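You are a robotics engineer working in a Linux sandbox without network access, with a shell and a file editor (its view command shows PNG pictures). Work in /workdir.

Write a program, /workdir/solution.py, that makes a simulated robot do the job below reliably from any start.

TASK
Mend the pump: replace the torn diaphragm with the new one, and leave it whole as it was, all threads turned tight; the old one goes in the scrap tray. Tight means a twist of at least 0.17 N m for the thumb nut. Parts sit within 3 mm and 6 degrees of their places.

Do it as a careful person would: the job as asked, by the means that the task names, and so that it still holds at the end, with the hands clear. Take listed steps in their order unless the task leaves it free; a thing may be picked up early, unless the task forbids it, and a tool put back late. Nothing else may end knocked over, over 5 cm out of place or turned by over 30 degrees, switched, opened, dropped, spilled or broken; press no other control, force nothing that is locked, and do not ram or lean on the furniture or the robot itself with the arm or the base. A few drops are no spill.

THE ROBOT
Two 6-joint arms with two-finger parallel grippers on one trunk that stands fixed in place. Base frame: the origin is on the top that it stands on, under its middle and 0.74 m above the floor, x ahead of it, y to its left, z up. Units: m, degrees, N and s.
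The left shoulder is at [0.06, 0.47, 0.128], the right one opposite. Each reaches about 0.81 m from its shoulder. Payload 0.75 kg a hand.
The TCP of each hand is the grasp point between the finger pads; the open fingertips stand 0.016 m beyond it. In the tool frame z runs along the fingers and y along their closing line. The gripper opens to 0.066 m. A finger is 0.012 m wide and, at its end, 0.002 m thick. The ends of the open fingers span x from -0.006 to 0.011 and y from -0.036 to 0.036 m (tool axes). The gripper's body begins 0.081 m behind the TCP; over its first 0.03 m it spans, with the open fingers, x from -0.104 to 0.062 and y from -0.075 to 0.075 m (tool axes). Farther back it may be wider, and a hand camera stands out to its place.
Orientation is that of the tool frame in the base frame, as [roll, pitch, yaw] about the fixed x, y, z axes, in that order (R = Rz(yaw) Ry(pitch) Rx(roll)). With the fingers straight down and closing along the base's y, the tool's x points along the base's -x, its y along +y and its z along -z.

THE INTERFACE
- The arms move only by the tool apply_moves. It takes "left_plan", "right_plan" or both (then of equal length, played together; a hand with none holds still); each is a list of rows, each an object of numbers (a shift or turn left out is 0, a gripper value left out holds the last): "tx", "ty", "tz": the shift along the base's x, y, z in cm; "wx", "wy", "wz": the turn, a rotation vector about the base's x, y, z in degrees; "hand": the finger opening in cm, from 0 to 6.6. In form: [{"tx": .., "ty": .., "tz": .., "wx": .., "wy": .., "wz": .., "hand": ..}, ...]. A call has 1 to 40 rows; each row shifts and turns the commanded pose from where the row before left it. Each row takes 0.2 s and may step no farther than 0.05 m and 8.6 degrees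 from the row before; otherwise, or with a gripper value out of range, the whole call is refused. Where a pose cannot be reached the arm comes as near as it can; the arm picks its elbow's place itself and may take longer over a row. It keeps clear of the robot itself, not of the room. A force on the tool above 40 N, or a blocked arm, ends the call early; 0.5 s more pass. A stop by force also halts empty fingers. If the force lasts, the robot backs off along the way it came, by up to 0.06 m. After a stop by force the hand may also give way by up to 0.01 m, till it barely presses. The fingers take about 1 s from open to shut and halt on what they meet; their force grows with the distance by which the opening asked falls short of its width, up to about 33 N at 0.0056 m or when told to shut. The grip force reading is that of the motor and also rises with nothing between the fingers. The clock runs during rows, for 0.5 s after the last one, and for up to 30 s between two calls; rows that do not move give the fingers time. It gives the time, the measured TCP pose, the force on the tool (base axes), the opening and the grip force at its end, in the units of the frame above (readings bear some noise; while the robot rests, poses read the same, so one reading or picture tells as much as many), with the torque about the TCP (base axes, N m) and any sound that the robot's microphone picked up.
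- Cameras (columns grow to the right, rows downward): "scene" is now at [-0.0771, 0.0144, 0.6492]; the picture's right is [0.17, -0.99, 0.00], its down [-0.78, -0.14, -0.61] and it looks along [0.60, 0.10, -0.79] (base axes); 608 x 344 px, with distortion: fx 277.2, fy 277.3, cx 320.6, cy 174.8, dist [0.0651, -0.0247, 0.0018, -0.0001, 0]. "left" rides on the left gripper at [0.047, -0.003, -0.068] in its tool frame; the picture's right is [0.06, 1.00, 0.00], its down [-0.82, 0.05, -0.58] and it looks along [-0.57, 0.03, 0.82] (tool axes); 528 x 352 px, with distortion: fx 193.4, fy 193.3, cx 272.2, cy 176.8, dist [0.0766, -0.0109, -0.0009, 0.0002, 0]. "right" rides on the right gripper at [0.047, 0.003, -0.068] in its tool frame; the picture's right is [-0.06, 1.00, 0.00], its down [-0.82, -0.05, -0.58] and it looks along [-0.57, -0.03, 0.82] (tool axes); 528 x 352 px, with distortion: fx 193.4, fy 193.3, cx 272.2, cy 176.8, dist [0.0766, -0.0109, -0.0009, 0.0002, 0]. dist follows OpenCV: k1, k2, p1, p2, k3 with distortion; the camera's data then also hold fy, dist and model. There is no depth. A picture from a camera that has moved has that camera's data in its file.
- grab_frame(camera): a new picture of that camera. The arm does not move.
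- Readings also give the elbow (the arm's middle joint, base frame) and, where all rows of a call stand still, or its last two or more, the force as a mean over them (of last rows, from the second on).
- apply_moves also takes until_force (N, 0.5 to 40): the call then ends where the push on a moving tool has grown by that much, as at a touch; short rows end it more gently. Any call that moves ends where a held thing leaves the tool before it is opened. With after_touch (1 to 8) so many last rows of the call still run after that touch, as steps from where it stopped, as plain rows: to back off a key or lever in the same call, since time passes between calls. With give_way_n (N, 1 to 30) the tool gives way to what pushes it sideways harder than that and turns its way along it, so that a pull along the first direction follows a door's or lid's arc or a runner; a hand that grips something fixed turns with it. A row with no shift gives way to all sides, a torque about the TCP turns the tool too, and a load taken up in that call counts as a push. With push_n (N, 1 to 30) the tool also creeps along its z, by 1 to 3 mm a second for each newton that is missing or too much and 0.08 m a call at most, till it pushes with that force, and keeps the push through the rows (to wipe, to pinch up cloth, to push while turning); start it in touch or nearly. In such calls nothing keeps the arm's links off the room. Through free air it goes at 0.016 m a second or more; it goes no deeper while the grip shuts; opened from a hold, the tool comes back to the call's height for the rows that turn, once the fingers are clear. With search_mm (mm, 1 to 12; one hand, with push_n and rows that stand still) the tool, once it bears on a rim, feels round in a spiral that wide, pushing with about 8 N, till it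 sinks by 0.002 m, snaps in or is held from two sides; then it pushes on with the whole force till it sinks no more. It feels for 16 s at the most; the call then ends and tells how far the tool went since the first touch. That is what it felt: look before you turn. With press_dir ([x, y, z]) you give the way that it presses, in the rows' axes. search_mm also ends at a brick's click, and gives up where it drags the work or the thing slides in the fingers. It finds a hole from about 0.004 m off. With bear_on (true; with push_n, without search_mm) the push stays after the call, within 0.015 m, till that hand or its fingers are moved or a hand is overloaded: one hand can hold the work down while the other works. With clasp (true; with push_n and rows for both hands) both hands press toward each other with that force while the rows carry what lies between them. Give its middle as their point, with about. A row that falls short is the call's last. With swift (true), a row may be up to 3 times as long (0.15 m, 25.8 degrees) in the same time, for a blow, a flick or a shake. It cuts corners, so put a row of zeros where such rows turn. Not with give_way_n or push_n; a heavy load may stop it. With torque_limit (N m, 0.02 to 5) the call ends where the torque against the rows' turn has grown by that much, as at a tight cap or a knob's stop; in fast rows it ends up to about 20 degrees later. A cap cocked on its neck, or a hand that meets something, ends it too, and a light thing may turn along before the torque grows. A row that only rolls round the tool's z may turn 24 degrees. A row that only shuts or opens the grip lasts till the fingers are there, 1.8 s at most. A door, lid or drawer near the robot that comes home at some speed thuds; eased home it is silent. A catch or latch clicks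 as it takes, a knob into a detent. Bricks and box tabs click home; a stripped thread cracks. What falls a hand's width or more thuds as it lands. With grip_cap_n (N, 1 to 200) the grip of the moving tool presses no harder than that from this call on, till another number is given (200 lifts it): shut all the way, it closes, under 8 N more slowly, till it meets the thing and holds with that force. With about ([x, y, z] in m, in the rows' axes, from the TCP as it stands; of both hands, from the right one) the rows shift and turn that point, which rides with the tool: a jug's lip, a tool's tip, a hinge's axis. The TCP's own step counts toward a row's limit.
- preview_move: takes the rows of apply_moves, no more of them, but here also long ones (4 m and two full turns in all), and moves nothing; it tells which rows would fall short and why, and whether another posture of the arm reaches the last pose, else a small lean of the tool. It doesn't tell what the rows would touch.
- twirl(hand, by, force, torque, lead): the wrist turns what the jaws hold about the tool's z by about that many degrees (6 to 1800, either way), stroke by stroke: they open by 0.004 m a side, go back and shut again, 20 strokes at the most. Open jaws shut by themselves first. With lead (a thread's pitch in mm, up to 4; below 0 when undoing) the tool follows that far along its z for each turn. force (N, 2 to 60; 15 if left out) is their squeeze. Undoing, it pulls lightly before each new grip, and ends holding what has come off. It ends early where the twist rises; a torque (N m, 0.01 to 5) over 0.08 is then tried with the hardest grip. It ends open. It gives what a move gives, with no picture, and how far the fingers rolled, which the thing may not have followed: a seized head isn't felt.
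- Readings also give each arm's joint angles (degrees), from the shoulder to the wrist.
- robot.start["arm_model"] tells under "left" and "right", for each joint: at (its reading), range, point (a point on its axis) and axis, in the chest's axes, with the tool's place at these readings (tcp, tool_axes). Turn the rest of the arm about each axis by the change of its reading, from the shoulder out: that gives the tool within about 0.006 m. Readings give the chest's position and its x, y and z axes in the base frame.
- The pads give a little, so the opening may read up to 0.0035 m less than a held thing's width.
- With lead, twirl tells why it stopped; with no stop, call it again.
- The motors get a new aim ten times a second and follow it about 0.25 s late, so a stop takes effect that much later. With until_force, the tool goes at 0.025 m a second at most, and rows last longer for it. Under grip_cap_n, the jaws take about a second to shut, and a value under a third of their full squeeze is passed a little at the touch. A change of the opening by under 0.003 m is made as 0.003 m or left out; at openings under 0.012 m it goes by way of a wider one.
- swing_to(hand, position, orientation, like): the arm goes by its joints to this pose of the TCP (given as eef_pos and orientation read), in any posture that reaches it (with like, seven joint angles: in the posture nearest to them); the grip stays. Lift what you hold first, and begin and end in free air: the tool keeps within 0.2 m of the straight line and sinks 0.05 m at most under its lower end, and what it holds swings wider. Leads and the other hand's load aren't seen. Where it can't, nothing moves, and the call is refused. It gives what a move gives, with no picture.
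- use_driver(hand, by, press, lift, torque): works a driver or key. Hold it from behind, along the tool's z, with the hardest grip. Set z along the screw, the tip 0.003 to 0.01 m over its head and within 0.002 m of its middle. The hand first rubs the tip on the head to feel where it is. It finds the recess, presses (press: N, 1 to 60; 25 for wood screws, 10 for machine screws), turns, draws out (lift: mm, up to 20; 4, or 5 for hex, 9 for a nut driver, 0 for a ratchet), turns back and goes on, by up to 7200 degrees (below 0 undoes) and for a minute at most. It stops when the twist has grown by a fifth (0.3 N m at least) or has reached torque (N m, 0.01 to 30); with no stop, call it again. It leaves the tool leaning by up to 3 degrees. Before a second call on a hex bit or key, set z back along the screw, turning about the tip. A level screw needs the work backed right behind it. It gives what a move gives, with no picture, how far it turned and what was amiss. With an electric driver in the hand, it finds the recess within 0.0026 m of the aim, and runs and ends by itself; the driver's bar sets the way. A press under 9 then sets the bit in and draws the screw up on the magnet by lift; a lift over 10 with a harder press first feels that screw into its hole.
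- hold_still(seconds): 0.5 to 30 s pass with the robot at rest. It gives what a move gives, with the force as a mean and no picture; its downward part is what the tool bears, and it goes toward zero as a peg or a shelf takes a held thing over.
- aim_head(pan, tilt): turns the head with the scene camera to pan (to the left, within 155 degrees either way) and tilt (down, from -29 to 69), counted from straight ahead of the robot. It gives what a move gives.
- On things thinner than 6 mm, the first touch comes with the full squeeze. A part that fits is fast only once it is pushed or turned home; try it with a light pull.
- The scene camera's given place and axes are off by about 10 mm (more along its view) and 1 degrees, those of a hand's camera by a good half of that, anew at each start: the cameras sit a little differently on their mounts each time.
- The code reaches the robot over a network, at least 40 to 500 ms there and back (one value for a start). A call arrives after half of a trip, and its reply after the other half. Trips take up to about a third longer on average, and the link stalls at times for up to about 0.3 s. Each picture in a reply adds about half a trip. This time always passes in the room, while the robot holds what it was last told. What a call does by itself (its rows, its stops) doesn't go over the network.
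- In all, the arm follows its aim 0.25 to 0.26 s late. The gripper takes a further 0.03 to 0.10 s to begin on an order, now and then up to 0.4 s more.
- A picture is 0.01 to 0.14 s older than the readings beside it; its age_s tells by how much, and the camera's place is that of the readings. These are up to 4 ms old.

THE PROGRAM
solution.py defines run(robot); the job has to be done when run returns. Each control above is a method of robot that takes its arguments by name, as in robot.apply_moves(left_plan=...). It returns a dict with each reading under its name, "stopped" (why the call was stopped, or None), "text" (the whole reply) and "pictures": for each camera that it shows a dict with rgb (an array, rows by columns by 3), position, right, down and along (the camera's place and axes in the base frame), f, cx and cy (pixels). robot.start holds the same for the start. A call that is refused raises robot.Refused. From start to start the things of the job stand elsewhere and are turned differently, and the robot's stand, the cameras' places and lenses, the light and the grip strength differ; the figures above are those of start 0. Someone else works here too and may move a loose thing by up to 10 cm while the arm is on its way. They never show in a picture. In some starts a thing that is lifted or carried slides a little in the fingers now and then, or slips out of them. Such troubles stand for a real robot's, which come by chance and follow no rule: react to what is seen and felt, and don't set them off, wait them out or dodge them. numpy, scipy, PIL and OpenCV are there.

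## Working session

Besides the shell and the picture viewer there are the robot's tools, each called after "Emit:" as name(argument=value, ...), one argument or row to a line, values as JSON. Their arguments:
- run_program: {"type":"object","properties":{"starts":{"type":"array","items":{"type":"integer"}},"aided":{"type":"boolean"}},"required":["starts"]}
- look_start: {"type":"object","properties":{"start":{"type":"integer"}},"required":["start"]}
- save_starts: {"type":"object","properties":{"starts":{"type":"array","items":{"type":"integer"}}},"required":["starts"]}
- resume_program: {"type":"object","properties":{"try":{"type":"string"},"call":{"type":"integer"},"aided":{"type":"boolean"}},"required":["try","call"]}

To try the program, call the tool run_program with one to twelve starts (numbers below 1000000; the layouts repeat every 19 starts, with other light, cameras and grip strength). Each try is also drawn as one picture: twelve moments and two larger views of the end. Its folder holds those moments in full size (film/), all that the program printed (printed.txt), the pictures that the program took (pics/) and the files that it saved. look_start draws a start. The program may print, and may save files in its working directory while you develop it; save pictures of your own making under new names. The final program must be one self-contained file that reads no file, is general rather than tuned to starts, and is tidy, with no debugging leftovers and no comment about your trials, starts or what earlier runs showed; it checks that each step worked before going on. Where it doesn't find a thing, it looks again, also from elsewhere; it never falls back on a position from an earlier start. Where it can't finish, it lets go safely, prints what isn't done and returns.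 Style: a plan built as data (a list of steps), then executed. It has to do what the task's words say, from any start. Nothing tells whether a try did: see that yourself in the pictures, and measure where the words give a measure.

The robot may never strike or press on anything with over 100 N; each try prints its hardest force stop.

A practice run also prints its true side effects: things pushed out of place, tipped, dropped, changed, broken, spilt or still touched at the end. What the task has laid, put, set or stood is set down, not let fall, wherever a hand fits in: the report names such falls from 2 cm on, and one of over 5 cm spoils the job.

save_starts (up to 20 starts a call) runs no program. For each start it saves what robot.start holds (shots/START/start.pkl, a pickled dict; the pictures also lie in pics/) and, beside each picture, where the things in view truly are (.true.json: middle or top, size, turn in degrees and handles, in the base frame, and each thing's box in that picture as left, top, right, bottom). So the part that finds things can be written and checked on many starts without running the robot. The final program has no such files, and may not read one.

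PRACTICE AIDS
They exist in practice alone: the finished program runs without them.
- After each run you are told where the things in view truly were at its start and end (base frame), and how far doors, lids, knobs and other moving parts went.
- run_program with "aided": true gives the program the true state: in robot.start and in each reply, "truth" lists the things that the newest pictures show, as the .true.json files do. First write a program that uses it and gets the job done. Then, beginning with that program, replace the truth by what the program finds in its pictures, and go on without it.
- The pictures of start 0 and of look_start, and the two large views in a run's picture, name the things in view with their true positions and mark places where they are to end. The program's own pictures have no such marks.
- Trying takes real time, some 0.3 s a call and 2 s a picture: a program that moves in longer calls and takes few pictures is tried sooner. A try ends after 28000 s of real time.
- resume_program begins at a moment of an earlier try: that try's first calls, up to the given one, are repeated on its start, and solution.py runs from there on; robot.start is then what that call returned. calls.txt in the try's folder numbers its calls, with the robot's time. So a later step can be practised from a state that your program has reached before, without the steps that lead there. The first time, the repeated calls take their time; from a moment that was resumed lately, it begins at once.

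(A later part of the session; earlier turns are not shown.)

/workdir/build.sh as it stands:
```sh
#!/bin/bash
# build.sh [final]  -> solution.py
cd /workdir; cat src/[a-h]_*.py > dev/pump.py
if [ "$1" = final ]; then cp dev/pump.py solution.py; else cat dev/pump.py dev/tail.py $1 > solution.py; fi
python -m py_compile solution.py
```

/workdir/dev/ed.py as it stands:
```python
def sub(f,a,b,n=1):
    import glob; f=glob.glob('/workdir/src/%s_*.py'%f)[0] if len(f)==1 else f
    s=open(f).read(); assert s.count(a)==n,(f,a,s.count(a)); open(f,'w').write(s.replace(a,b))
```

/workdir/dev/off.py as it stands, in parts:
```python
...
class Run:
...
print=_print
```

```bash
cd /workdir && ls; ls tries 2>/dev/null | tail -30; cat dev/off.py | head -80; cat dev/tail.py
```

```text
__pycache__
build.sh
dev
mont.py
pics
runs
shots
solution.py
src
src_v1
start0
# offline access to a run's pictures with the present code
import os,pickle,numpy as np,cv2; os.environ['REPLAY']='1'
exec(compile(open('/workdir/dev/pump.py').read()+open('/workdir/dev/tail.py').read(),'sol','exec'))
class Run:
    def __init__(s,run):
        d=f'/workdir/runs/{run}/'; s.start,s.L=pickle.load(open(d+'rec.pkl','rb')); s.snaps,s.free=pickle.load(open(d+'snaps.pkl','rb')); s.Refused=KeyError
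        s.job=Job(s); s.job.free=s.free; s.looks=sorted(n for k,n in s.snaps if k=='look')
    def grab_frame(s,camera): return s.L[s.n-1][2]
    def at(s,n):
        s.n=n; _restore(s.job,s.snaps['look',n]); arm=s.job.arms[s.L[n-1][1]['camera']=='right']; return arm,arm.look()
    def truth(s,name): return [t for t in s.L[s.n-1][2].get('truth') or [] if name in t['name']]
def draw(view,shape,pose,covers=(),z=4,img=None,col=(255,0,255)):
    img=cv2.resize(view.picture['rgb'][...,::-1],None,fx=z,fy=z,interpolation=cv2.INTER_CUBIC) if img is None else img
    for p in visible_edges(view,shape,pose,covers)[1]: cv2.circle(img,tuple(np.rint((p+.5)*z-.5).astype(int).tolist()),1,col,-1)
    return img
def crop(img,c,r,z=4):
    x,y=np.rint(np.array(c)*z).astype(int); return cv2.getRectSubPix(img,(2*r*z,2*r*z),(float(x),float(y)))
def grid(ims,cols,name):
    ims=ims+[ims[0]*0]*(-len(ims)%cols); cv2.imwrite('/workdir/pics/'+name,np.vstack([np.hstack(ims[i:i+cols]) for i in range(0,len(ims),cols)]))
def flush():
    _print('\n'.join(_OUT)); _OUT.clear()
print=_print

# ---- development only
import pickle as _pickle, time as _time, functools as _ft, os as _os
np.set_printoptions(precision=1, suppress=True, linewidth=220)
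_T={}; _LOG=[]; _OUT=[]; _FITS=[]
_MM=np.r_[[1e3]*3,[57.3]*3]
def _say(*a): _OUT.append('%4d '%len(_LOG)+' '.join(str(x) for x in a))
class _Rec:
    def __init__(s,robot): s._r=robot; s.start=robot.start; s.Refused=robot.Refused
    def __getattr__(s,name):
        def call(**kw):
            t=_time.time()
            try: r=getattr(s._r,name)(**kw); _T[name]=_T.get(name,0)+_time.time()-t
            except s.Refused as e:
                _LOG.append((name,kw,str(e))); raise
            _LOG.append((name,kw,r))
            if r.get('stopped'): _say('   STOPPED',name,r['stopped'])
            extra=[l for l in r['text'].split('\n') if 'sound' in l.lower() or 'heard' in l.lower()]
            if extra: _say('   SOUND',extra)
            return r
        return call
def _wrap(cls,name,after=None,before=None):
    f=getattr(cls,name) if cls else globals()[name]
    @_ft.wraps(f)
    def g(*a,**k):
        if before: before(*a,**k)
        r=f(*a,**k)
        if after: after(r,*a,**k)
        return r
    setattr(cls,name,g) if cls else globals().__setitem__(name,g)
def _nm(x): return getattr(x,'name',None) or getattr(x,'side',None) or ''
def _p(P): return 'None' if P is None else '%s y%.1f l%.1f'%(P[:3,3]*1e3,yaw_of(P),lean_of(P))
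def _F(arm):
    r=_LOG[-1][2]; return 'F%s'%np.array(r[arm.side+'_force'])
def _truth(name):
    for n,k,r in _LOG[::-1]:
        if n=='grab_frame': return [(t['centre'],t['yaw'],t['tilt']) for t in r.get('truth') or [] if t['name']==name]
for _n in 'take_up take_off fetch lay_down scrap fit undo run_down tighten sight measure_pump survey recover set_down check_seat shut_on see_tray'.split():
    _wrap(Job,_n,before=lambda s,*a,_n=_n,**k:_say('>',_n,*[_nm(x) for x in a if _nm(x)]))
_wrap(Job,'find',before=lambda s,t:t.astray and _say('> find',t.name,_p(t.pose)))
def _m(r,view,shape,guess,spread,*a,**k):
    _say('      fit#%d q%.2f'%(len(_FITS),r.quality),untwist(inv(guess)@r.pose)*_MM); _FITS.append((view,shape,r,a[0] if a else ()) if _os.environ.get('REPLAY') else None)
_wrap(None,'measure',_m)
_wrap(None,'search',lambda r,*a,**k:_say('      search',*['%.2f %s'%(s,_p(P)) for s,P in r[:2]]))
_wrap(None,'covered',lambda r,v,c,*a:_say('    covered',c,'%.3f'%r))
_wrap(None,'likeliest_lie',lambda r,v,p:_say('      lie',len(v),_p(r)))
_wrap(None,'best_route',lambda r,arm,*a:_say('    route',arm.side,r and [(arm.chain.pose(q)[:3,3]*1e3).round() for q in r]))
_wrap(Arm,'settle',lambda r,a,P,*x:_say('    settle',apart(a.pose,P)*_MM))
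_wrap(Arm,'lower',lambda r,a,P:_say('    lower',apart(a.pose,P)*_MM,_F(a)))
_wrap(Arm,'roll',lambda r,a,by,**k:_say('    roll %.0f'%a.rolled,'Mz',_LOG[-1][2][a.side+'_torque'][2],_F(a),'gap',a.gap,r) if a.gap<0.03 else None)
_wrap(Arm,'see_grip',lambda r,a,v:_say('    grip',untwist(a.grip@DOWNWARD)*_MM,'gap',a.gap,'square',a.holds_square,'world',_p(a.pose@a.grip)))
_wrap(Job,'track',lambda r,s,a,t,v,**k:_say('    track',t.name,r and _p(t.pose),r and [round(float(t.kind.mark(v,r.pose@upright((0,0,0),k))),2) for k in t.kind.alike]))
_wrap(Job,'see_seated',lambda r,s,t,v:_say('    seated',t.name,r,None if t.seat is None else t.seat*1e3))
_wrap(Job,'measure_pump',lambda r,s:_say('    pump',_p(s.pump),np.degrees(s.fitter.calibration.state[:6]),s.fitter.calibration.state[6:12]*_MM))
import copy as _copy
_SNAPS={}; _JOB=[]; _AK=('command','way','grip','grip_seen','finger_quality')
def _snap(job):
    return _copy.deepcopy(dict(arms=[dict(cal={k:getattr(a.calibration,k) for k in ('state','spread','anchors','nominal_mount')},fr=vars(a.friction),load=a.load and a.load.name,
        **{k:getattr(a,k) for k in _AK+('joints','gap')},resting=a in job.resting) for a in job.arms],
        things=[{k:v for k,v in vars(t).items() if k not in ('kind','views')} for t in job.things],fitter=job.fitter and job.fitter.side,**{k:getattr(job,k) for k in ('pump','tray','leaflet')}))
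def _restore(job,s,live=False):
    s=_copy.deepcopy(s)
    for t,d in zip(job.things,s['things']): vars(t).update(d); t.views=[]
    job.resting.clear()
    for a,d in zip(job.arms,s['arms']):
        vars(a.calibration).update(d['cal']); vars(a.friction).update(d['fr']); a.load=next((t for t in job.things if t.name==d['load']),None)
        for k in _AK+(() if live else ('joints','gap')): setattr(a,k,d.get(k))
        if d['resting']: job.resting.add(a)
    job.fitter=next((a for a in job.arms if a.side==s['fitter']),None)
    for k in ('pump','tray','leaflet'): setattr(job,k,s[k])
_wrap(Job,'__init__',lambda r,s,*a:_JOB.append(s))
_wrap(Arm,'look',lambda r,a:_SNAPS.__setitem__(('look',len(_LOG)),_snap(_JOB[-1])))
_wrap(None,'carry_out',before=lambda job,step,**k:(_say('STEP',step.words),_SNAPS.__setitem__(('step',len(_LOG)),_snap(job))))
_print=print
def print(*a,**k): _say('!!',*a); _print('[%d]'%len(_LOG),*a,**k)
_run=run
def run(robot):
    t=_time.time()
    try: _run(_Rec(robot))
    finally:
        if not _os.environ.get('REPLAY'):
            open('trace.txt','w').write('\n'.join(_OUT)+'\n'); _pickle.dump((robot.start,_LOG),open('rec.pkl','wb')); _pickle.dump((_SNAPS,_JOB[-1].free),open('snaps.pkl','wb'))
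        _print('calls',len(_LOG),'real %.0f s'%(_time.time()-t),{k:round(v) for k,v in _T.items()},'cpu %.0f'%_time.process_time())
```

```bash
cd /workdir/dev && cat > t40.py <<'EOF'
from off import *
for name,n in (('044_start289',405),('044_start308',334)):
    R=Run(name)
    print(name)
    for i in range(n-12,n):
        k,kw,r=R.L[i]
        if k!='apply_moves': print(i,k); continue
        side='left' if 'left_plan' in kw else 'right'
        pl=kw[side+'_plan']
        print(i,side,'dz cmd %.1f'%(10*sum(p.get('tz',0) for p in pl)),'pos',np.array(r[side+'_eef_pos'])*1e3,'F',np.array(r[side+'_force']),r[side+'_joint angles'])
EOF
python t40.py; grep -n -B12 -A3 "met something" ../runs/044_start289/trace.txt ../runs/044_start308/trace.txt | cut -c1-200
```

```text
044_start289
393 grab_frame
394 left dz cmd -144.7 pos [427.2 -61.5  63.2] F [-4.2  6.6 -0.1] [57.0, 54.0, 0.0, 37.3, -5.6, 68.8, 19.7]
395 left dz cmd 8.0 pos [427.2 -61.5  63.2] F [ 1.5 -2.   0.1] [57.0, 54.0, 0.0, 37.2, -5.5, 68.8, 19.7]
396 grab_frame
397 left dz cmd -43.2 pos [430.8 -54.6  26.8] F [ 2.2 -3.6  1.8] [56.4, 54.0, 0.0, 44.0, -6.0, 62.5, 20.3]
398 left dz cmd 29.8 pos [430.6 -55.1  30.1] F [-0.8  0.9 -2.4] [56.4, 53.8, 0.0, 43.8, -6.1, 62.5, 20.6]
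399 left dz cmd 3.4 pos [430.3 -56.4  33.5] F [ 1.7 -0.3 -1.4] [56.5, 53.6, 0.0, 43.8, -6.1, 62.5, 20.5]
400 left dz cmd 0.1 pos [430.8 -58.5  38.1] F [ 1.4 -1.4 -1.5] [56.7, 53.2, 0.0, 43.7, -6.3, 62.1, 20.7]
401 left dz cmd -27.0 pos [430.3 -58.8  36.6] F [-5.9  8.1 -0.2] [56.7, 53.6, 0.0, 43.1, -6.1, 62.7, 20.7]
402 left dz cmd -3.4 pos [430.  -57.7  34.6] F [ 1.9 -1.1  1.1] [56.6, 53.8, 0.0, 43.1, -6.1, 63.0, 20.7]
403 left dz cmd 1.9 pos [431.8 -58.8  35.3] F [-3.4  5.  -0.5] [56.6, 53.8, 0.0, 43.1, -6.4, 62.3, 20.7]
404 left dz cmd -3.6 pos [433.  -60.9  35.2] F [ 0.7 -2.3  0.9] [56.6, 53.9, 0.0, 43.2, -6.4, 61.4, 20.6]
044_start308
322 left dz cmd 255.4 pos [298.1 463.2 339.9] F [ 0.8 -0.7 -3. ] [0.0, -19.3, 0.0, 88.0, 2.0, 110.9, -0.6]
323 right dz cmd -127.6 pos [ 362.5 -191.3  216.6] F [-4. -3. -2.] [43.8, 11.4, 0.0, 77.5, -2.3, 93.0, -18.1]
324 grab_frame
325 right dz cmd 11.2 pos [ 363.6 -191.6  216.4] F [4.5 3.8 1.7] [42.4, 10.4, 0.0, 78.9, 0.3, 90.9, -18.6]
326 right dz cmd 61.4 pos [174.5 -75.7 286.7] F [-2.1 -5.1 -4.2] [73.8, 12.2, 0.0, 62.8, 0.0, 105.1, -86.3]
327 right dz cmd -144.6 pos [136.   75.4 139.6] F [-0.7 -8.8 -1.5] [82.1, 44.5, 0.0, 38.0, -0.1, 97.4, -106.7]
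328 right dz cmd -80.9 pos [426.6 -54.8  60.1] F [-0.7  0.7  1.7] [62.3, 51.1, 0.0, 50.8, -41.2, 88.7, -76.2]
329 right dz cmd 14.7 pos [426.7 -54.8  60.2] F [-0.8 -2.5 -1.4] [62.3, 51.1, 0.0, 50.8, -41.2, 88.7, -76.2]
330 grab_frame
331 right dz cmd -36.3 pos [427.5 -54.3  40.1] F [-1.2 -0.7  1.1] [62.3, 52.6, 0.0, 51.9, -41.4, 86.6, -75.0]
332 right dz cmd 21.8 pos [426.5 -56.2  38.5] F [ 3.8  7.9 -1.7] [62.3, 51.6, 0.0, 54.1, -41.6, 85.2, -74.0]
333 right dz cmd -16.5 pos [428.8 -53.6  42.7] F [-3.  -6.3  0.3] [62.3, 51.6, 0.0, 53.3, -41.9, 85.2, -73.9]
../runs/044_start289/trace.txt-275- 390     track new diaphragm [430.8 -58.6  -0. ] y52.2 l0.0 [0.31, 0.08]
../runs/044_start289/trace.txt-276- 390 > sight left new diaphragm
../runs/044_start289/trace.txt-277- 390     route right [array([ 362., -185.,  260.]), array([ 299., -476.,  335.])]
../runs/044_start289/trace.txt-278- 392     route left [array([357.,  62., 222.])]
../runs/044_start289/trace.txt-279- 394       search 1.01 [435.3 -57.1   0. ] y50.0 l0.0 0.10 [ 445.8 -100.6    0. ] y70.0 l0.0
../runs/044_start289/trace.txt-280- 394       fit#46 q0.95 [-1.5 -2.  -1.5  0.1 -0.   1.9]
../runs/044_start289/trace.txt-281- 394     track new diaphragm [435.6 -59.2  -0.5] y51.9 l0.0 [0.26, 0.06]
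../runs/044_start289/trace.txt-282- 394     route left [array([430., -58.,  66.])]
../runs/044_start289/trace.txt-283- 397       fit#47 q0.90 [ 0.2  0.1  0.4 -0.   0.1  0.2]
../runs/044_start289/trace.txt-284- 397     track new diaphragm [435.7 -59.1  -0.3] y52.1 l0.0 [0.53, 0.07]
../runs/044_start289/trace.txt-285- 403     settle [-0.3  0.4  0.4  0.1  0.1  0.2]
../runs/044_start289/trace.txt-286- 405     lower [ 2.7 -3.  13.8 -0.9 -0.8 -0.1] F[ 0.7 -2.3  0.9]
../runs/044_start289/trace.txt:287: 405 !! fit the new diaphragm: the fingers met something on the way down
../runs/044_start289/trace.txt-288- 405 > recover
../runs/044_start289/trace.txt-289- 407 > fit new diaphragm
../runs/044_start289/trace.txt-290- 407 > fetch new diaphragm right
--
../runs/044_start308/trace.txt-220- 322 > take_up new diaphragm right
../runs/044_start308/trace.txt-221- 322 > sight right new diaphragm
../runs/044_start308/trace.txt-222- 322     route left [array([299., 465., 336.])]
../runs/044_start308/trace.txt-223- 323     route right [array([ 363., -187.,  219.])]
../runs/044_start308/trace.txt-224- 325       search 1.01 [430.6 -58.6   0. ] y50.0 l0.0 0.14 [327.1  73.4   0. ] y50.0 l0.0
../runs/044_start308/trace.txt-225- 325       fit#35 q0.95 [ 0.3  0.1  0.6 -0.  -0.   2.2]
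../runs/044_start308/trace.txt-226- 325     track new diaphragm [430.9 -58.3   0.2] y52.1 l0.0 [0.21, 0.09]
../runs/044_start308/trace.txt-227- 325     route right [array([ 362., -191.,  217.]), array([174., -75., 289.]), array([141.,  76., 143.]), array([426., -56.,  65.])]
../runs/044_start308/trace.txt-228- 331       fit#36 q1.00 [ 0.9  0.2  0.1 -0.  -0.  -0.1]
../runs/044_start308/trace.txt-229- 331     track new diaphragm [431.3 -57.3  -0. ] y52.0 l0.0 [0.87, 0.08]
../runs/044_start308/trace.txt-230- 333     settle [-0.1 -1.   0.   0.2 -0.   0.1]
../runs/044_start308/trace.txt-231- 334     lower [ 2.2  1.7 22.4  0.8 -0.6  0. ] F[-3.  -6.3  0.3]
../runs/044_start308/trace.txt:232: 334 !! fit the new diaphragm: the fingers met something on the way down
../runs/044_start308/trace.txt-233- 334 > recover
../runs/044_start308/trace.txt-234- 336 > fit new diaphragm
../runs/044_start308/trace.txt-235- 336 > fetch new diaphragm right
```

```bash
cd /workdir && cat src/a_geometry.py src/b_search.py src/c_edges.py
```

```text
"""Mend the pump: nuts off, head off, torn diaphragm to the tray, new one on, head on, nuts tight.

Things are found by colour patterns and measured by fitting edge models to the hand's pictures.
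The same pictures calibrate each arm, so that a part can be put over the studs within a millimetre.
"""
from collections import namedtuple
from functools import cached_property
from itertools import groupby, islice, product

import cv2
import numpy as np
from scipy.sparse.csgraph import dijkstra
from scipy.spatial.transform import Rotation

AXES = np.eye(3)
UP = AXES[2]
DOWNWARD = np.diag([-1.0, 1, -1, 1])


class Setback(Exception):
    """A step did not work this time."""


class NoWay(Setback):
    """An arm cannot get to a pose without touching something."""


# ---------------------------------------------------------------- geometry

def frame(place=(0, 0, 0), axes=AXES):
    pose = np.eye(4)
    pose[:3, 3], pose[:3, :3] = place, axes
    return pose


def turn(vector):
    return cv2.Rodrigues(np.asarray(vector, float))[0]


def upright(place, yaw=0.0):
    return frame(place, turn(UP * np.radians(yaw)))


def pitched(angle):
    return frame(axes=turn(AXES[1] * np.radians(angle)))


def rotvec(axes):
    return Rotation.from_matrix(axes).as_rotvec()


def inv(pose):
    return frame(-pose[:3, :3].T @ pose[:3, 3], pose[:3, :3].T)


def twist(step):
    return frame(step[:3], turn(step[3:6]))


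def untwist(pose):
    return np.r_[pose[:3, 3], rotvec(pose[:3, :3])]


def carry(pose, points):
    return points @ pose[:3, :3].T + pose[:3, 3]


def shifted(pose, by):
    return frame(pose[:3, 3] + by, pose[:3, :3])


def apart(a, b):
    """Shift and turn from pose b to pose a, in the base's axes."""
    return np.r_[a[:3, 3] - b[:3, 3], rotvec(a[:3, :3] @ b[:3, :3].T)]


def distance(a, b):
    """One figure for how far two poses are apart: the shift, with the turn counted at an arm of 3 cm."""
    return np.linalg.norm(apart(a, b) * np.repeat([1, 0.03], 3))


def between(a, b, share):
    step = apart(b, a) * share
    return frame(a[:3, 3] + step[:3], turn(step[3:]) @ a[:3, :3])


def yaw_of(pose):
    return np.degrees(np.arctan2(pose[1, 0], pose[0, 0]))


def lean_of(pose):
    return np.degrees(np.arccos(np.clip(pose[2, 2], -1, 1)))


def wrap(angle, period=360):
    return (angle + period / 2) % period - period / 2


def span(a, b):
    """Level distance between two poses."""
    return np.linalg.norm(a[:2, 3] - b[:2, 3])


def fingers_down(place, yaw):
    """Tool pose with the fingers straight down and the camera looking along yaw."""
    return upright(place, yaw) @ DOWNWARD


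def ramp(value, low, high):
    return np.clip((value - low) / (high - low), 0, 1)


def circle(radius, count, at=(0, 0)):
    angles = np.arange(count) * 2 * np.pi / count
    return np.c_[np.cos(angles), np.sin(angles)] * radius + at


def border(half_x, half_y, count):
    shares = (np.arange(count) + 0.5) / count * 2 - 1
    return np.array([point for u in shares for s in (-1, 1)
                     for point in ((u * half_x, s * half_y), (s * half_x, u * half_y))])


# ---------------------------------------------------------------- pictures and colour search

class View:
    """A picture with its lens, its camera's place and a mask of what hides the scene."""

    def __init__(self, picture, place=None):
        self.picture = picture
        self.height, self.width = picture["rgb"].shape[:2]
        self.image = cv2.GaussianBlur(picture["rgb"].astype(np.float32), (0, 0), 0.6)
        self.mask = np.zeros((self.height, self.width), np.uint8)
        if place is None:
            axes = np.array([picture[k] for k in ("right", "down", "along")], float).T
            place = frame(picture["position"], Rotation.from_matrix(axes).as_matrix())
        self.place = place

    def project(self, points):
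        """Pixels of points given in the camera's frame."""
        lens = self.picture
        depth = np.maximum(points[..., 2], 1e-3)
        x, y = np.clip(points[..., 0] / depth, -1.9, 1.9), np.clip(points[..., 1] / depth, -1.5, 1.5)
        k1, k2, p1, p2, k3 = map(float, lens["dist"])
        r2 = x * x + y * y
        gain = 1 + r2 * (k1 + r2 * (k2 + r2 * k3))
        return np.stack([lens["f"] * (x * gain + 2 * p1 * x * y + p2 * (r2 + 2 * x * x)) + lens["cx"],
                         lens["fy"] * (y * gain + p1 * (r2 + 2 * y * y) + 2 * p2 * x * y) + lens["cy"]], -1)

    def hide(self, shape, pose):
        """Mask a shape that stands at a pose in the camera's frame."""
        for centre, half, rounding in shape.solids():
            corners = centre + (half + rounding + 0.002) * np.array(list(product((-1, 1), repeat=3)))
            cv2.fillConvexPoly(self.mask, cv2.convexHull(self.project(carry(pose, corners)).astype(np.int32)), 1)

    def pixels(self, points):
        return self.project(carry(inv(self.place), points)).astype(np.float32)

    @cached_property
    def colours(self):
        """How much each pixel looks like each colour; 'shade' is log brightness against the bench."""
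        logs = np.log(self.image + 8)
        red, blue, shade = logs[..., 0] - logs[..., 1], logs[..., 2] - logs[..., 1], logs.mean(2)
        green = ramp(-red, 0.1, 0.24) * ramp(-blue, -0.02, 0.08) * ramp(shade, 3.5, 3.9)
        bench = green > 0.9
        shade = shade - (np.median(shade[bench]) if bench.mean() > 0.02 else 4.7)
        yellow = (np.median(blue[bench]) if bench.mean() > 0.02 else -0.2) - blue
        grey = ramp(np.abs(red + 0.03), 0.24, 0.14) * ramp(np.abs(blue), 0.24, 0.14)
        bright = (1 - green) * ramp(shade, 0.3, 0.6)
        brass = (ramp(red - blue, 0.1, 0.4) * ramp(-blue, 0.08, 0.3) * ramp(red, -0.15, -0.03)
                 * ramp(red, 0.8, 0.55) * ramp(shade, -1.0, -0.5))
        glare = ramp(self.image[..., :2].min(2), 215, 245) * ramp(-blue, 0, 0.02)
        maps = dict(green=green, shade=shade,
                    white=grey * ramp(shade, 0.1, 0.6),
                    dark=(1 - green) * ramp(shade, 0.15, -0.25),
                    red=ramp(red, 0.25, 0.5) * ramp(blue, -0.45, -0.25),
                    blue=ramp(blue, 0.15, 0.4),
                    metal=np.maximum(brass, bright),
                    yellow=np.max([ramp(yellow, 0.12, 0.35), bright * ramp(red - blue, 0.05, 0.15), glare], 0))
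        maps["ground"] = np.maximum(green, maps["red"])
        return {name: layer.astype(np.float32) for name, layer in maps.items()}


def top_view(views, colour, points):
    """The mean of a colour at a grid of points over the views that show them, and how many do."""
    total, count = 0, 0
    for view in views:
        pixels = view.pixels(points)
        shown = cv2.remap((view.mask == 0).astype(np.float32), pixels, None, cv2.INTER_NEAREST)
        total = total + shown * cv2.remap(view.colours[colour], pixels, None, cv2.INTER_LINEAR,
                                          borderMode=cv2.BORDER_REPLICATE)
        count = count + shown
    return total / np.maximum(count, 1), count


def level_grid(centre, cells, step, height):
    axis = np.arange(-cells, cells + 1) * step
    x, y = np.meshgrid(axis + centre[0], axis + centre[1])
    return np.stack([x, y, np.full_like(x, height)], -1).astype(np.float32)


# A cue holds where a colour's mean at some points, less its mean at others, rises from low to high.
Cue = namedtuple("Cue", "colour more less low high")


def at(height, *groups):
    points = np.vstack(groups)
    return np.c_[points, np.full(len(points), height)]


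def search(views, cues, centre, radius, step, yaws, base=0.0, count=3):
    """The best (score, pose) pairs of an upright thing whose foot is at the height base."""
    inner = int(radius / step)
    margin = 1 + int(max(np.hypot(*points[:, :2].T).max() for cue in cues
                         for points in (cue.more, cue.less) if points is not None) / step + 0.5)
    size, layers = 2 * inner + 1, {}

    def mean(colour, points, yaw):
        """Over the points that show; where under half of them do, it fades to zero."""
        if points is None:
            return 0
        total = np.zeros((2, size, size), np.float32)
        offsets = np.rint(carry(upright((0, 0, 0), yaw), points)[:, :2] / step).astype(int) + margin
        for (i, j), height in zip(offsets, points[:, 2]):
            if (colour, height) not in layers:
                layer, shown = top_view(views, colour, level_grid(centre, inner + margin, step, base + height))
                layers[colour, height] = np.array([layer, shown > 0], np.float32)
            total += layers[colour, height][:, j:j + size, i:i + size]
        return total[0] / np.maximum(total[1], len(points) / 2)

    best, best_yaw = np.zeros((size, size), np.float32), np.zeros((size, size))
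    for yaw in yaws:
        score = 1
        for cue in cues:
            value = mean(cue.colour, cue.more, yaw) - mean(cue.colour, cue.less, yaw)
            score = score * (0.01 + ramp(value, cue.low, cue.high))
        score = cv2.GaussianBlur(score, (0, 0), 0.6)
        best_yaw[score > best] = yaw
        best = np.maximum(best, score)
    found = []
    for _ in range(count):
        j, i = np.unravel_index(best.argmax(), best.shape)
        place = (centre[0] + (i - inner) * step, centre[1] + (j - inner) * step, base)
        found.append((float(best[j, i]) ** (1 / len(cues)), upright(place, best_yaw[j, i])))
        cv2.circle(best, (int(i), int(j)), margin, 0, -1)
    return found


# ---------------------------------------------------------------- edge models

class Shape:
    """Boxes, cylinders and flat marks, with the points on their edges that a camera may see."""

    def __init__(self, *members):
        self.boxes, self.cylinders, self.flanks, self.edges = [], [], [], np.zeros((0, 14))
        for shape, offset in members:
            self.boxes += [(centre + offset, half) for centre, half in shape.boxes]
            self.cylinders += [(centre + offset, *rest) for centre, *rest in shape.cylinders]
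            self.flanks += [(centre + offset, *rest) for centre, *rest in shape.flanks]
            self.edges = np.vstack([self.edges, shape.edges + np.r_[offset, np.zeros(11)]])

    def add_edge(self, points, along, face_a, face_b, rounding=0.0, crease=True):
        columns = [np.broadcast_to(c, (len(points), np.shape(c)[-1]))
                   for c in (points, along, face_a, face_b, [rounding, crease])]
        self.edges = np.vstack([self.edges, np.hstack(columns)])
        return self

    def box(self, half_x, half_y, foot, top, counts, rounding=0.0, edges="tbv", creases="tbv"):
        """Edges are t(op), b(ottom) and v(ertical); those without a crease show only in outline."""
        centre, half = UP * (foot + top) / 2, np.array([half_x, half_y, (top - foot) / 2])
        self.boxes.append((centre, half))
        for a, side_b, side_c in product(range(3), (-1, 1), (-1, 1)):
            face_b, face_c = side_b * AXES[(a + 1) % 3], side_c * AXES[(a + 2) % 3]
            sort = "v" if a == 2 else "t" if (face_b + face_c)[2] > 0 else "b"
            if sort in edges:
                shares = np.linspace(-1, 1, counts[a] + 2)[1:-1, None]
                points = centre + (face_b + face_c) * (half - rounding) + shares * AXES[a] * half
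                self.add_edge(points, AXES[a], face_b, face_c, rounding, sort in creases)
        return self

    def ring(self, centre, radius, count, face=UP, rim=False):
        outward = at(0, circle(1, count))
        return self.add_edge(centre + radius * outward, np.cross(UP, outward), face, outward if rim else face)

    def cylinder(self, centre, radius, half, axis=2, rim=0, flank=0):
        centre = np.array(centre, float)
        self.cylinders.append((centre, radius, half, axis))
        if flank:
            self.flanks.append((centre, radius, half, flank))
        for face in (UP, -UP) if rim else ():
            self.ring(centre + face * half, radius, rim, face, True)
        return self

    def line(self, a, b, count, face=UP):
        along = np.subtract(b, a)
        return self.add_edge(np.linspace(a, b, count + 2)[1:-1], along / np.linalg.norm(along), face, face)

    def solids(self):
        """Centre, half size and rounding of boxes that enclose the shape."""
        return [(centre, half, 0.0) for centre, half in self.boxes] + [
            (centre, np.where(AXES[axis], max(half - 0.4 * radius, 0), 0), radius)
            for centre, radius, half, axis in self.cylinders]

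    def outline(self, eye):
        """Points and directions of the edges that face the eye."""
        points, along, face_a, face_b, rounding, crease = np.split(self.edges, [3, 6, 9, 12, 13], 1)
        sight = eye - points
        sees_a, sees_b = (sight * face_a).sum(1) > 0, (sight * face_b).sum(1) > 0
        outward = np.cross(along, sight)
        outward *= np.sign((outward * (face_a + face_b)).sum(1))[:, None]
        outward /= np.linalg.norm(outward, axis=1)[:, None] + 1e-12
        both = sees_a & sees_b
        shown = (sees_a ^ sees_b) | (both & (crease[:, 0] > 0))
        points = [(points + rounding * np.where(both[:, None], (face_a + face_b) * 0.707, outward))[shown]]
        along = [along[shown]]
        for centre, radius, half, count in self.flanks:
            toward = (eye - centre) * (1 - UP)
            near = radius / (np.linalg.norm(toward) + 1e-9)
            for side in (-1, 1) if near < 0.66 else ():
                touch = near * (near * toward + side * np.sqrt(1 - near ** 2) * np.cross(UP, toward))
                points.append(centre + touch + np.linspace(-half, half, count + 2)[1:-1, None] * UP)
                along.append(np.tile(UP, (count, 1)))
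        return np.vstack(points), np.vstack(along)

    def hides(self, eye, points, grow=-0.0004):
        """Which of the points lie in or behind this shape, seen from the eye."""
        ray = points - eye
        ray = np.where(np.abs(ray) < 1e-9, 1e-9, ray)
        end, hidden = 1 - 0.0012 / np.linalg.norm(ray, axis=1), np.zeros(len(points), bool)
        for centre, half in self.boxes:
            a, b = (centre - half - grow - eye) / ray, (centre + half + grow - eye) / ray
            enter, leave = np.minimum(a, b).max(1), np.maximum(a, b).min(1)
            hidden |= (enter < leave) & (enter < end) & (leave > 0)
        for centre, radius, half, axis in self.cylinders:
            flat, offset = 1 - AXES[axis], eye - centre
            square, mixed = ray ** 2 @ flat, ray @ (offset * flat)
            root = np.sqrt(np.maximum(mixed ** 2 - square * (offset ** 2 @ flat - (radius + grow) ** 2), 0))
            a, b = (-half - grow - offset[axis]) / ray[:, axis], (half + grow - offset[axis]) / ray[:, axis]
            enter = np.maximum((-mixed - root) / square, np.minimum(a, b))
            leave = np.minimum((-mixed + root) / square, np.maximum(a, b))
            hidden |= (enter < leave) & (enter < end) & (leave > 0)
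        return hidden


def visible_edges(view, shape, pose, covers):
    """Points, pixels and pixel normals of the edges of a shape at a pose in the camera's frame."""
    eye = inv(pose)[:3, 3]
    points, along = shape.outline(eye)
    seen = carry(pose, points)
    pixels = view.project(seen)
    tangent = view.project(carry(pose, points + 1e-4 * along)) - pixels
    length = np.linalg.norm(tangent, axis=1)
    keep = (seen[:, 2] > 0.015) & (pixels > 3).all(1) & (pixels < (view.width - 4, view.height - 4)).all(1)
    keep &= (length * seen[:, 2] > 0.25e-4 * view.picture["f"]) & ~shape.hides(eye, points)
    for cover, cover_pose in covers:
        keep &= ~cover.hides(inv(cover_pose)[:3, 3], carry(inv(cover_pose), seen), 0.0005)
    keep[keep] = view.mask[tuple(np.rint(pixels[keep]).astype(int).T[::-1])] == 0
    return points[keep], pixels[keep], tangent[keep, ::-1] * (1, -1) / length[keep, None]


def nearest_edges(image, pixels, normals, reach):
    """Along each normal, the offset and strength of the likeliest edge in the picture."""
    steps = np.arange(-reach - 1.5, reach + 1.51, 0.5)
    lines = pixels[:, None] + steps[:, None] * normals[:, None]
    profile = sum(cv2.remap(image, (lines + k * normals[:, None, ::-1] * (1, -1)).astype(np.float32), None,
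                            cv2.INTER_CUBIC, borderMode=cv2.BORDER_REPLICATE) for k in (-1, 0, 1)) / 3
    slope = np.linalg.norm(profile[:, 2:] - profile[:, :-2], axis=2)
    left, middle, right, steps = slope[:, :-2], slope[:, 1:-1], slope[:, 2:], steps[2:-2]
    score = ((middle >= left) & (middle > right)) * np.sqrt(middle) * np.exp(-0.5 * (steps / (0.8 * reach)) ** 2)
    pick = np.arange(len(pixels)), score.argmax(1)
    curve = np.minimum(left[pick] - 2 * middle[pick] + right[pick], -1e-6)
    offsets = steps[pick[1]] + 0.5 * np.clip(0.5 * (left[pick] - right[pick]) / curve, -1, 1)
    return offsets, middle[pick] * (score[pick] > 0)


def slopes(function, size):
    """Jacobian at zero."""
    value = function(np.zeros(size))
    return np.stack([(function(step) - value) * 1e5 for step in np.eye(size) * 1e-5], -1)


Fit = namedtuple("Fit", "quality pose information")


def fit_edges(view, shape, pose, guess, spread, reaches, covers):
    """Move a shape from a pose on to the picture's edges, held by a guess with its covariance."""
    hold = np.linalg.inv(spread)
    for reach in reaches:
        points, pixels, normals = visible_edges(view, shape, pose, covers)
        if len(points) < 20:
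            return Fit(0.0, pose, None)
        offsets, strengths = nearest_edges(view.image, pixels, normals, reach)
        moves = slopes(lambda step: (view.project(carry(pose @ twist(step), points)) * normals).sum(1), 6)
        step, strayed = np.zeros(6), untwist(inv(guess) @ pose)
        for scale in (0.9, 0.5, 0.3, 0.3):
            misses = (offsets - moves @ step) / max(scale * reach, 0.4)
            weighted = moves.T * ramp(strengths, 2, 12) / (1 + misses ** 2) ** 2
            step = np.linalg.solve(weighted @ moves + hold, weighted @ offsets - hold @ strayed)
        pose = pose @ twist(step)
    return Fit(np.mean((np.abs(offsets - moves @ step) < 0.8) & (strengths > 4)), pose, weighted @ moves)


def measure(view, shape, guess, spread, covers=(), pinned=None, tries=16, reach=8, enough=0.9):
    """The best fit from several starts; pinned points are known to show near where the guess has them."""
    scatter = spread
    if pinned is not None:
        moves = slopes(lambda step: view.project(carry(guess @ twist(step), pinned)).ravel(), 6)
        scatter = np.linalg.inv(np.linalg.inv(spread) + moves.T @ moves / 2.0 ** 2)
    chance, best = np.random.default_rng(0), Fit(0.0, guess, None)
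    for attempt in range(tries):
        start = guess @ twist(np.linalg.cholesky(scatter) @ chance.normal(size=6) * (attempt > 1))
        reaches = [r for r in (24, 16, 11, 8, 6, 4, 3, 2, 1.5, 1.5) if r <= (reach if attempt % 2 else reach / 2)]
        best = max(best, fit_edges(view, shape, start, guess, spread, reaches, covers), key=lambda fit: fit.quality)
        if attempt and best.quality > enough - 0.02 * min(attempt, 8):
            break
    return best
```

```bash
cd /workdir && cat src/d_parts.py src/f_room.py
```

```text
# ---------------------------------------------------------------- the things
# Each thing's frame has its origin under its middle. The pump's x runs along the arrow on its head.

STUD, STUD_TIP = 0.0185, 0.149
DIAPHRAGM_SEAT, HEAD_SEAT = UP * 0.098, UP * 0.110
NUT_SEATS = [np.array([side * STUD, side * STUD, 0.138]) for side in (-1, 1)]
THREAD_LENGTH, THREAD_TURNS, NUT_TOP = 0.005, 6.25, 0.017
DISCS = circle(0.0107, 4)


def stand_shape():
    shape = Shape().box(0.0745, 0.0545, 0, 0.012, (30, 22, 2), 0.001, edges="tb")
    shape.box(0.04, 0.0295, 0.012, 0.036, (16, 12, 4), 0.002, creases="b")
    shape.cylinder((0, 0, 0.055), 0.017, 0.019, flank=8)
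    shape.box(0.024, 0.024, 0.074, 0.098, (12, 12, 5), 0.0015, creases="")
    for x, y, _ in NUT_SEATS:
        shape.cylinder((x, y, 0.123), 0.0025, 0.025, flank=12)
    return shape


def diaphragm_shape():
    shape = Shape().box(0.027, 0.027, 0.0107, 0.012, (14, 14, 1), edges="tb", creases="b")
    shape.box(0.027, 0.027, 0, 0.0107, (10, 10, 2), edges="bv", creases="")
    for centre in at(0.012, DISCS):
        shape.ring(centre, 0.004, 12)
    return shape


def head_shape():
    shape = Shape().box(0.027, 0.027, 0, 0.028, (14, 14, 7), creases="t")
    for side in (-1, 1):
        shape.cylinder((side * 0.038, 0, 0.014), 0.006, 0.011, axis=0)
        shape.ring((side * STUD, side * STUD, 0.028), 0.0033, 12)
        arrow = at(0.028, [(-0.0122, 0), (-0.0122, 0.002), (0.0025, 0.002), (0.0025, 0.0057), (0.0128, 0)])
        for a, b, count in zip(arrow, arrow[1:], (1, 6, 1, 4)):
            shape.line(a * (1, side, 1), b * (1, side, 1), count)
    return shape


def nut_shape():
    shape = Shape().cylinder((0, 0, 0.0109), 0.012, 0.0051, flank=4)
    shape.cylinder((0, 0, 0.003), 0.006, 0.003, rim=14, flank=2)
    shape.ring(UP * 0.0058, 0.012, 32, -UP, True).ring(UP * NUT_TOP, 0.0112, 32, UP, True)
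    return shape.ring(UP * NUT_TOP, 0.00265, 12).ring(UP * 0, 0.00265, 12, -UP)


def tray_shape():
    end, side = (Shape().box(*half, 0, 0.03, (0, 0, 0), edges="") for half in ((0.002, 0.06), (0.075, 0.002)))
    return Shape(*((wall, s * offset) for wall, offset in ((end, AXES[0] * 0.073), (side, AXES[1] * 0.058))
                   for s in (-1, 1)))


def arrow_cues(top):
    shaft = at(top, [(-0.009, 0), (-0.004, 0), (0.001, 0), (0.005, 0), (0.008, 0)])
    return [Cue("shade", shaft, at(top, border(0.012, 0.011, 3)[::2]), 0.1, 0.9),
            Cue("shade", at(top, [(0.004, 0.003), (0.004, -0.003)]),
                at(top, [(-0.007, 0.004), (-0.007, -0.004)]), -0.5, 0.6)]


def square_cues(top):
    inside = at(top, border(0.023, 0.023, 4))
    return [Cue("ground", at(top, border(0.034, 0.034, 4)), inside, 0.2, 0.9), Cue("dark", inside, None, -0.3, 0.8)]


def disc_cues():
    plain = at(0.012, border(0.02, 0.02, 2), circle(0.015, 8)[1::2])
    return [Cue("shade", at(0.012, [disc]), plain, 0.1, 0.6) for disc in DISCS]


def on_leaflet(across, heights):
    return np.array([(x, -0.0965 + 0.137 * z / 0.265, z) for x in across for z in heights])


def leaflet_cues():
    across, upward = np.linspace(-0.19, 0.19, 9), (0.04, 0.09, 0.14, 0.19, 0.24)
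    return [Cue("white", on_leaflet(across, upward), None, 0.05, 0.7),
            Cue("green", at(0, np.c_[across, np.full(9, -0.112)]), on_leaflet(across, [0.012]), -0.2, 1),
            Cue("green", at(0, border(0.228, 0.115, 6)), at(0, border(0.195, 0.082, 6)), 0, 0.7),
            Cue("white", on_leaflet(across, [0.252]), on_leaflet(across, [0.285]), -0.3, 0.8)] + [
        Cue("white", on_leaflet([s * 0.198], upward), on_leaflet([s * 0.225], upward), -0.4, 0.9) for s in (-1, 1)]


def sample(view, pose, points):
    """Log colours of the picture at points of a thing whose pose is in the camera's frame."""
    pixels = view.project(carry(pose, points))[None].astype(np.float32)
    return np.log(cv2.remap(view.image, pixels, None, cv2.INTER_LINEAR, borderMode=cv2.BORDER_REPLICATE)[0] + 8)


def arrow_shown(view, pose):
    """How clearly the head's arrow points along x."""
    wings = at(0.028, [(0.0038, 0.0033), (0.0038, -0.0033), (-0.011, 0.0012), (-0.011, -0.0012)])
    return sample(view, pose, wings).mean()


def holes_shown(view, pose):
    """How clearly the diaphragm's holes lie on the diagonal of the studs."""
    total = 0
    for x, y, _ in NUT_SEATS:
        around = np.median(sample(view, pose, at(0.012, circle(0.0052, 12, (x, y)))), axis=0)
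        inside = sample(view, pose, at(0.012, circle(0.001, 4, (x, y)), circle(0.0024, 12, (x, y))))
        total += np.linalg.norm(inside - around, axis=1).mean()
    return total


def bore_shown(view, pose):
    """How clearly the nut's bore shows in whichever end faces the camera."""
    eye = inv(pose)[:3, 3]
    height = NUT_TOP * (eye[2] > 0)
    if abs(eye[2] - height) < 0.25 * np.linalg.norm(eye):
        return 0
    around = np.median(sample(view, pose, at(height, circle(0.0045, 12))).mean(1))
    return ramp(around - sample(view, pose, at(height, circle(0.0012, 6))).mean(), 0.1, 0.9)


def nut_cues():
    return [Cue("yellow", at(0.012, circle(0.007, 8)), at(0.012, circle(0.02, 12)), 0.1, 0.9),
            Cue("metal", at(NUT_TOP, circle(0.006, 8)), at(NUT_TOP, circle(0.018, 12)), -0.1, 0.5)]


# yaws: tried by the search; alike: turns that only `mark` tells apart; same: turns that change nothing;
# grasps: the hand's yaws on it; tilts: the ways in which it can lie;
# middle: the height in it that the pads take; depth: how far that is beyond the TCP.
Kind = namedtuple("Kind", "shape cues yaws alike mark same grasps tilts width opening middle depth")
ANY_YAW = range(0, 360, 30)
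NUT = Kind(nut_shape(), nut_cues(), [0], [0], bore_shown, ANY_YAW, ANY_YAW, [0, 45, 90, 180],
           0.023, 0.042, 0.011, 0.009)
DIAPHRAGM = Kind(diaphragm_shape(), disc_cues() + square_cues(0.012), range(0, 90, 10), [0, 90], holes_shown,
                 [0, 180], [0, 90, 180, 270], [0], 0.054, 0.066, 0.006, 0.013)
HEAD = Kind(head_shape(), arrow_cues(0.028) + square_cues(0.028), range(0, 360, 10), [0, 180], arrow_shown,
            [0], [0, 180], [0], 0.054, 0.066, 0.014, 0.013)
STAND, TRAY, TRAY_FLOOR = stand_shape(), tray_shape(), 0.004
PUMP_CUES = arrow_cues(0.138) + [
    Cue("metal", at(0.1545, circle(0.008, 8, seat[:2])), at(0.138, circle(0.004, 4, seat[:2] * (1, -1))), 0, 0.9)
    for seat in NUT_SEATS] + [
    Cue("white", at(0.012, border(0.066, 0.046, 4)), None, 0, 0.8),
    Cue("green", at(0.012, border(0.088, 0.068, 4)), None, 0.1, 0.9),
    Cue("blue", at(0.036, border(0.033, 0.023, 4)), None, 0, 0.5)]
TRAY_CUES = [Cue("red", at(0.03, border(0.07, 0.055, 5)), None, 0.1, 1),
             Cue("red", at(0.03, border(0.072, 0.057, 8)), at(0.03, border(0.079, 0.064, 8)), 0, 1)]


def facing(kind, view, pose):
    """Of the turns that leave a thing's outline the same, the one that its marks speak for."""
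    return max((upright(UP * 0, yaw) for yaw in kind.alike), key=lambda turned: kind.mark(view, pose @ turned))


def heights(kind, pose):
    return carry(pose, kind.shape.edges[:, :3])[:, 2]


def lying(kind, place, yaw=0.0, tilt=0.0):
    """The pose of a thing that is tipped toward a yaw and touches the ground, with its middle over a place."""
    tipped = pitched(tilt) @ frame(-UP * kind.middle)
    return upright(place, yaw) @ shifted(tipped, -UP * heights(kind, tipped).min())


def likeliest_lie(views, place):
    """The pose of a nut near a place on the ground, by its silhouette and its bore in several views."""
    lies = [lying(NUT, place, yaw, tilt) for tilt in NUT.tilts for yaw in (range(0, 360, 15) if tilt % 180 else [0])]
    step, scores, poses = 0.0008, np.r_[0.05, np.zeros(len(lies) - 1)], lies
    wide, narrow = (level_grid(place[:2], cells, step, place[2] + NUT.middle) for cells in (42, 28))
    for view in views:
        yellow, shown = top_view([view], "yellow", wide)
        eye, areas, poses = view.place[:3, 3], [], []
        beyond = eye + 1.5 * (narrow.reshape(-1, 3) - eye)
        for lie in lies:
            figure = NUT.shape.hides(carry(inv(lie), eye), carry(inv(lie), beyond), 0).reshape(narrow.shape[:2])
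            match = cv2.matchTemplate(shown * (2 * yellow - 1), figure.astype(np.float32), cv2.TM_CCORR)
            _, area, _, cell = cv2.minMaxLoc(match)
            areas.append(area * step ** 2)
            poses.append(shifted(lie, np.r_[np.subtract(cell, 14) * step, 0]))
        bores = np.array([bore_shown(view, inv(view.place) @ pose) for pose in poses])
        scores += (np.array(areas) / max(*areas, 300e-6) + 0.2 * bores) * shown[24:-24, 24:-24].mean() ** 4
    return poses[scores.argmax()]


def tilt_of(kind, pose):
    """The way of lying that is nearest to a pose."""
    return min(kind.tilts, key=lambda tilt: abs(tilt - lean_of(pose)))


class Thing:
    """A part of the pump: on a seat there, in a hand, loose at a pose, or astray since it was at that pose."""

    def __init__(self, name, kind, home):
        self.name, self.kind, self.home = name, kind, home
        self.place(seat=home)

    def place(self, pose=None, seat=None, laid=False, astray=False):
        """Note where it has got to. What is laid is known to stand upright on level ground."""
        self.pose, self.seat, self.laid, self.astray, self.views = pose, seat, laid, astray, []
# ---------------------------------------------------------------- keeping clear

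Block = namedtuple("Block", "pose centre half rounding")
BENCH = Block(np.eye(4), -UP, np.array([9, 9, 1.0]), 0.025)
POLE = [Block(np.eye(4), UP * 0.02, UP * 0.02, 0.058),
        Block(frame((-0.095, 0, 0.345), turn((0, -0.333, 0))), np.zeros(3), UP * 0.29, 0.038)]
BOARD = frame((0, -0.028, 0.1325), turn((-0.477, 0, 0)))
LEVELS = [(0.09, 0.6), (0.14, 0.6), (0.21, 0.6), (0.26, 0.6), (0.33, 0.6), (0.22, 0.3), (0.33, 0.3)]
SHEET = Shape().box(0.21, 0.002, -0.149, 0.149, (0, 0, 0), edges="")


def leaflet_blocks(pose):
    return [Block(pose @ BOARD, np.array([0, 0.03, 0]), np.array([0.21, 0.03, 0.149]), 0.02),
            Block(pose, UP * 0.01, np.array([0.21, 0.0965, 0.01]), 0.02)]


def shell(low, high):
    """Points on the faces of a box."""
    axes = [np.linspace(a, b, int((b - a) / 0.014) + 2) for a, b in zip(low, high)]
    points = np.array(list(product(*axes)))
    return points[(np.isclose(points, low) | np.isclose(points, high)).any(1)]


GRIPPER = np.vstack([shell((-0.03, -0.076, -0.103), (0.03, 0.076, -0.068)),
                     shell((0.03, -0.014, -0.092), (0.063, 0.014, -0.064)),
                     shell((-0.108, -0.026, -0.145), (-0.03, 0.026, -0.09)),
                     shell((-0.033, -0.033, -0.2), (0.033, 0.033, -0.1))])
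FINGER = np.vstack([np.linspace(a, b, 7) for a, b in (
    ((0.009, 0.003, 0.016), (0.028, 0.034, -0.06)), ((-0.002, 0.003, 0.016), (-0.028, 0.034, -0.06)),
    ((0.003, 0, 0.016), (0, 0, -0.06)))])


def clearances(arm, postures, blocks, gap=0.066):
    """For each posture, the least distance from the arm, its hand and its load to the blocks."""
    hand = [GRIPPER] + [(FINGER + AXES[1] * gap / 2) * (1, side, 1) for side in (-1, 1)]
    for centre, half, rounding in arm.load.kind.shape.solids() if arm.load else ():
        hand.append(carry(arm.grip, shell(centre - half - 0.8 * rounding, centre + half + 0.8 * rounding)))
    hand, bodies = np.vstack(hand), []
    for joints in postures:
        pose, points, _ = arm.chain.links(joints + arm.calibration.state[:6])
        bodies.append(np.vstack([carry(pose, hand), *np.linspace(points[1:4], points[2:5], 10)]))
    bodies, thickness = np.array(bodies), np.r_[np.zeros(len(hand)), np.full(30, 0.035)]
    least = np.full(len(bodies), np.inf)
    for pose, centre, half, rounding in blocks:
        beyond = np.abs(carry(inv(pose), bodies) - centre) - half
        outside = np.linalg.norm(np.maximum(beyond, 0), axis=2) + np.minimum(beyond.max(2), 0)
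        least = np.minimum(least, (outside - thickness).min(1) - rounding)
    return least


def room(arm, poses, blocks, gap=0.066):
    """The clearance at the tightest of some tool poses; below zero if one is out of reach."""
    postures = [arm.posture(pose) for pose in poses]
    return -1 if any(joints is None for joints in postures) else clearances(arm, postures, blocks, gap).min()


def choose(arm, options, blocks, gap=0.066, least=0.004):
    """Of (tool pose, handicap, value) options, the value whose pose has most room, straight down to it."""
    best = (-np.inf, None)
    for pose, handicap, value in sorted(options, key=lambda option: option[1]):
        if 0.03 - handicap > best[0] and (posture := arm.posture(pose)) is not None:
            clear = room(arm, [shifted(pose, UP * height) for height in (0, 0.02, 0.045)], blocks, gap)
            merit = min(clear, 0.03) - handicap - 0.002 * abs(posture[5]) - 0.001 * abs(posture[5] - arm.joints[5])
            if clear > least and merit > best[0]:
                best = (merit, value)
    return best[1]


def raised(arm, joints, height, reach):
    """A posture with the same bearing and roll, the fingers down, at least so high and at most so far out."""
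    chain, place = arm.chain, arm.chain.pose(joints)[:3, 3]
    lifted, outward = np.r_[place[:2], max(place[2], height)], (place - chain.shoulder) * (1, 1, 0)
    yaw = chain.bearing(place) + np.degrees(joints[5]) * chain.anticlockwise
    for inward in np.arange(max(1 - reach / np.linalg.norm(outward), 0), 0.7, 0.04):
        if (posture := chain.posture(fingers_down(lifted - outward * inward, yaw))) is not None:
            return posture
    return None


def cheapest_path(arm, stops, blocks, least):
    """The way from the first posture to the second through others; a leg is checked only once it is wanted."""
    def tolls(postures):
        clear = clearances(arm, postures, blocks, arm.gap)
        return np.where(clear > least, 20 * ramp(clear, 0.03, -0.07) ** 2, np.inf)

    stops = np.array([q for q in stops if q is not None])
    lengths = np.linalg.norm((stops[:, None] - stops) * (0.45, 0.45, 0.35, 0.2, 0.2, 0.1), axis=2)
    costs, checked = 0.03 + lengths + np.add.outer(*[tolls(stops) / 2] * 2), lengths < 0.02
    for _ in range(800):
        path, onward = [0], dijkstra(costs + 0.1 * lengths * ~checked, indices=1, return_predecessors=True)[1]
        while onward[path[-1]] >= 0:
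            path.append(onward[path[-1]])
        legs = [leg for leg in zip(path, path[1:]) if not checked[leg]]
        if not legs:
            return list(stops[path[1:]])
        a, b = min(legs, key=min)
        costs[[a, b], [b, a]] += tolls(np.linspace(stops[a], stops[b], int(lengths[a, b] / 0.02) + 2)[1:-1]).sum()
        checked[[a, b], [b, a]] = True
    return []


def best_route(arm, goal, blocks):
    """Postures that lead to the goal, short and clear: over the two ends or, failing that, by stops all about."""
    ends, blocks, chance = [arm.joints, goal], blocks + [BENCH], np.random.default_rng(0)
    at_ends = clearances(arm, ends, blocks, arm.gap).min() - 0.003
    stops = ends + [raised(arm, np.r_[a[:5], b[5]], *level) for a, b in product(ends, ends) for level in LEVELS]
    about = (raised(arm, end + chance.normal(size=6) * (0.3, 0, 0, 0, 0, 0.7), *chance.uniform((0, 0.25), (0.33, 0.9)))
             for end in ends * 70)
    return (cheapest_path(arm, stops, blocks, min(at_ends, 0.012))
            or cheapest_path(arm, [*stops, *about], blocks, min(at_ends, 0.003)))
```

```bash
cd /workdir && python - <<'EOF'
import sys; sys.path.insert(0,'dev')
from ed import sub
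sub('g','the fingers met something on the way down','the fingers stopped short on the way down')
EOF
./build.sh final && cmp solution.py dev/pump.py && grep -n "truth\|pickle\|open(\|_say\|trace" solution.py; wc -l solution.py; tail -15 solution.py; md5sum solution.py; cp solution.py dev/final_045.py
```

```text
1860 solution.py
            print(f"{step.words}: {trouble}")
            troubled = True
    return False


def run(robot):
    job = Job(robot)
    plan = make_plan(job)
    for index, step in enumerate(plan):
        if not carry_out(job, step):
            for last in (Step("set down what is held", job.empty_hands), plan[-1]):
                carry_out(job, last, troubled=True)
            print("Not done:", "; ".join(left.words for left in plan[index:]))
            return
    print("The pump is mended.")
d691298cd2e6912382371932c516180c  solution.py
```

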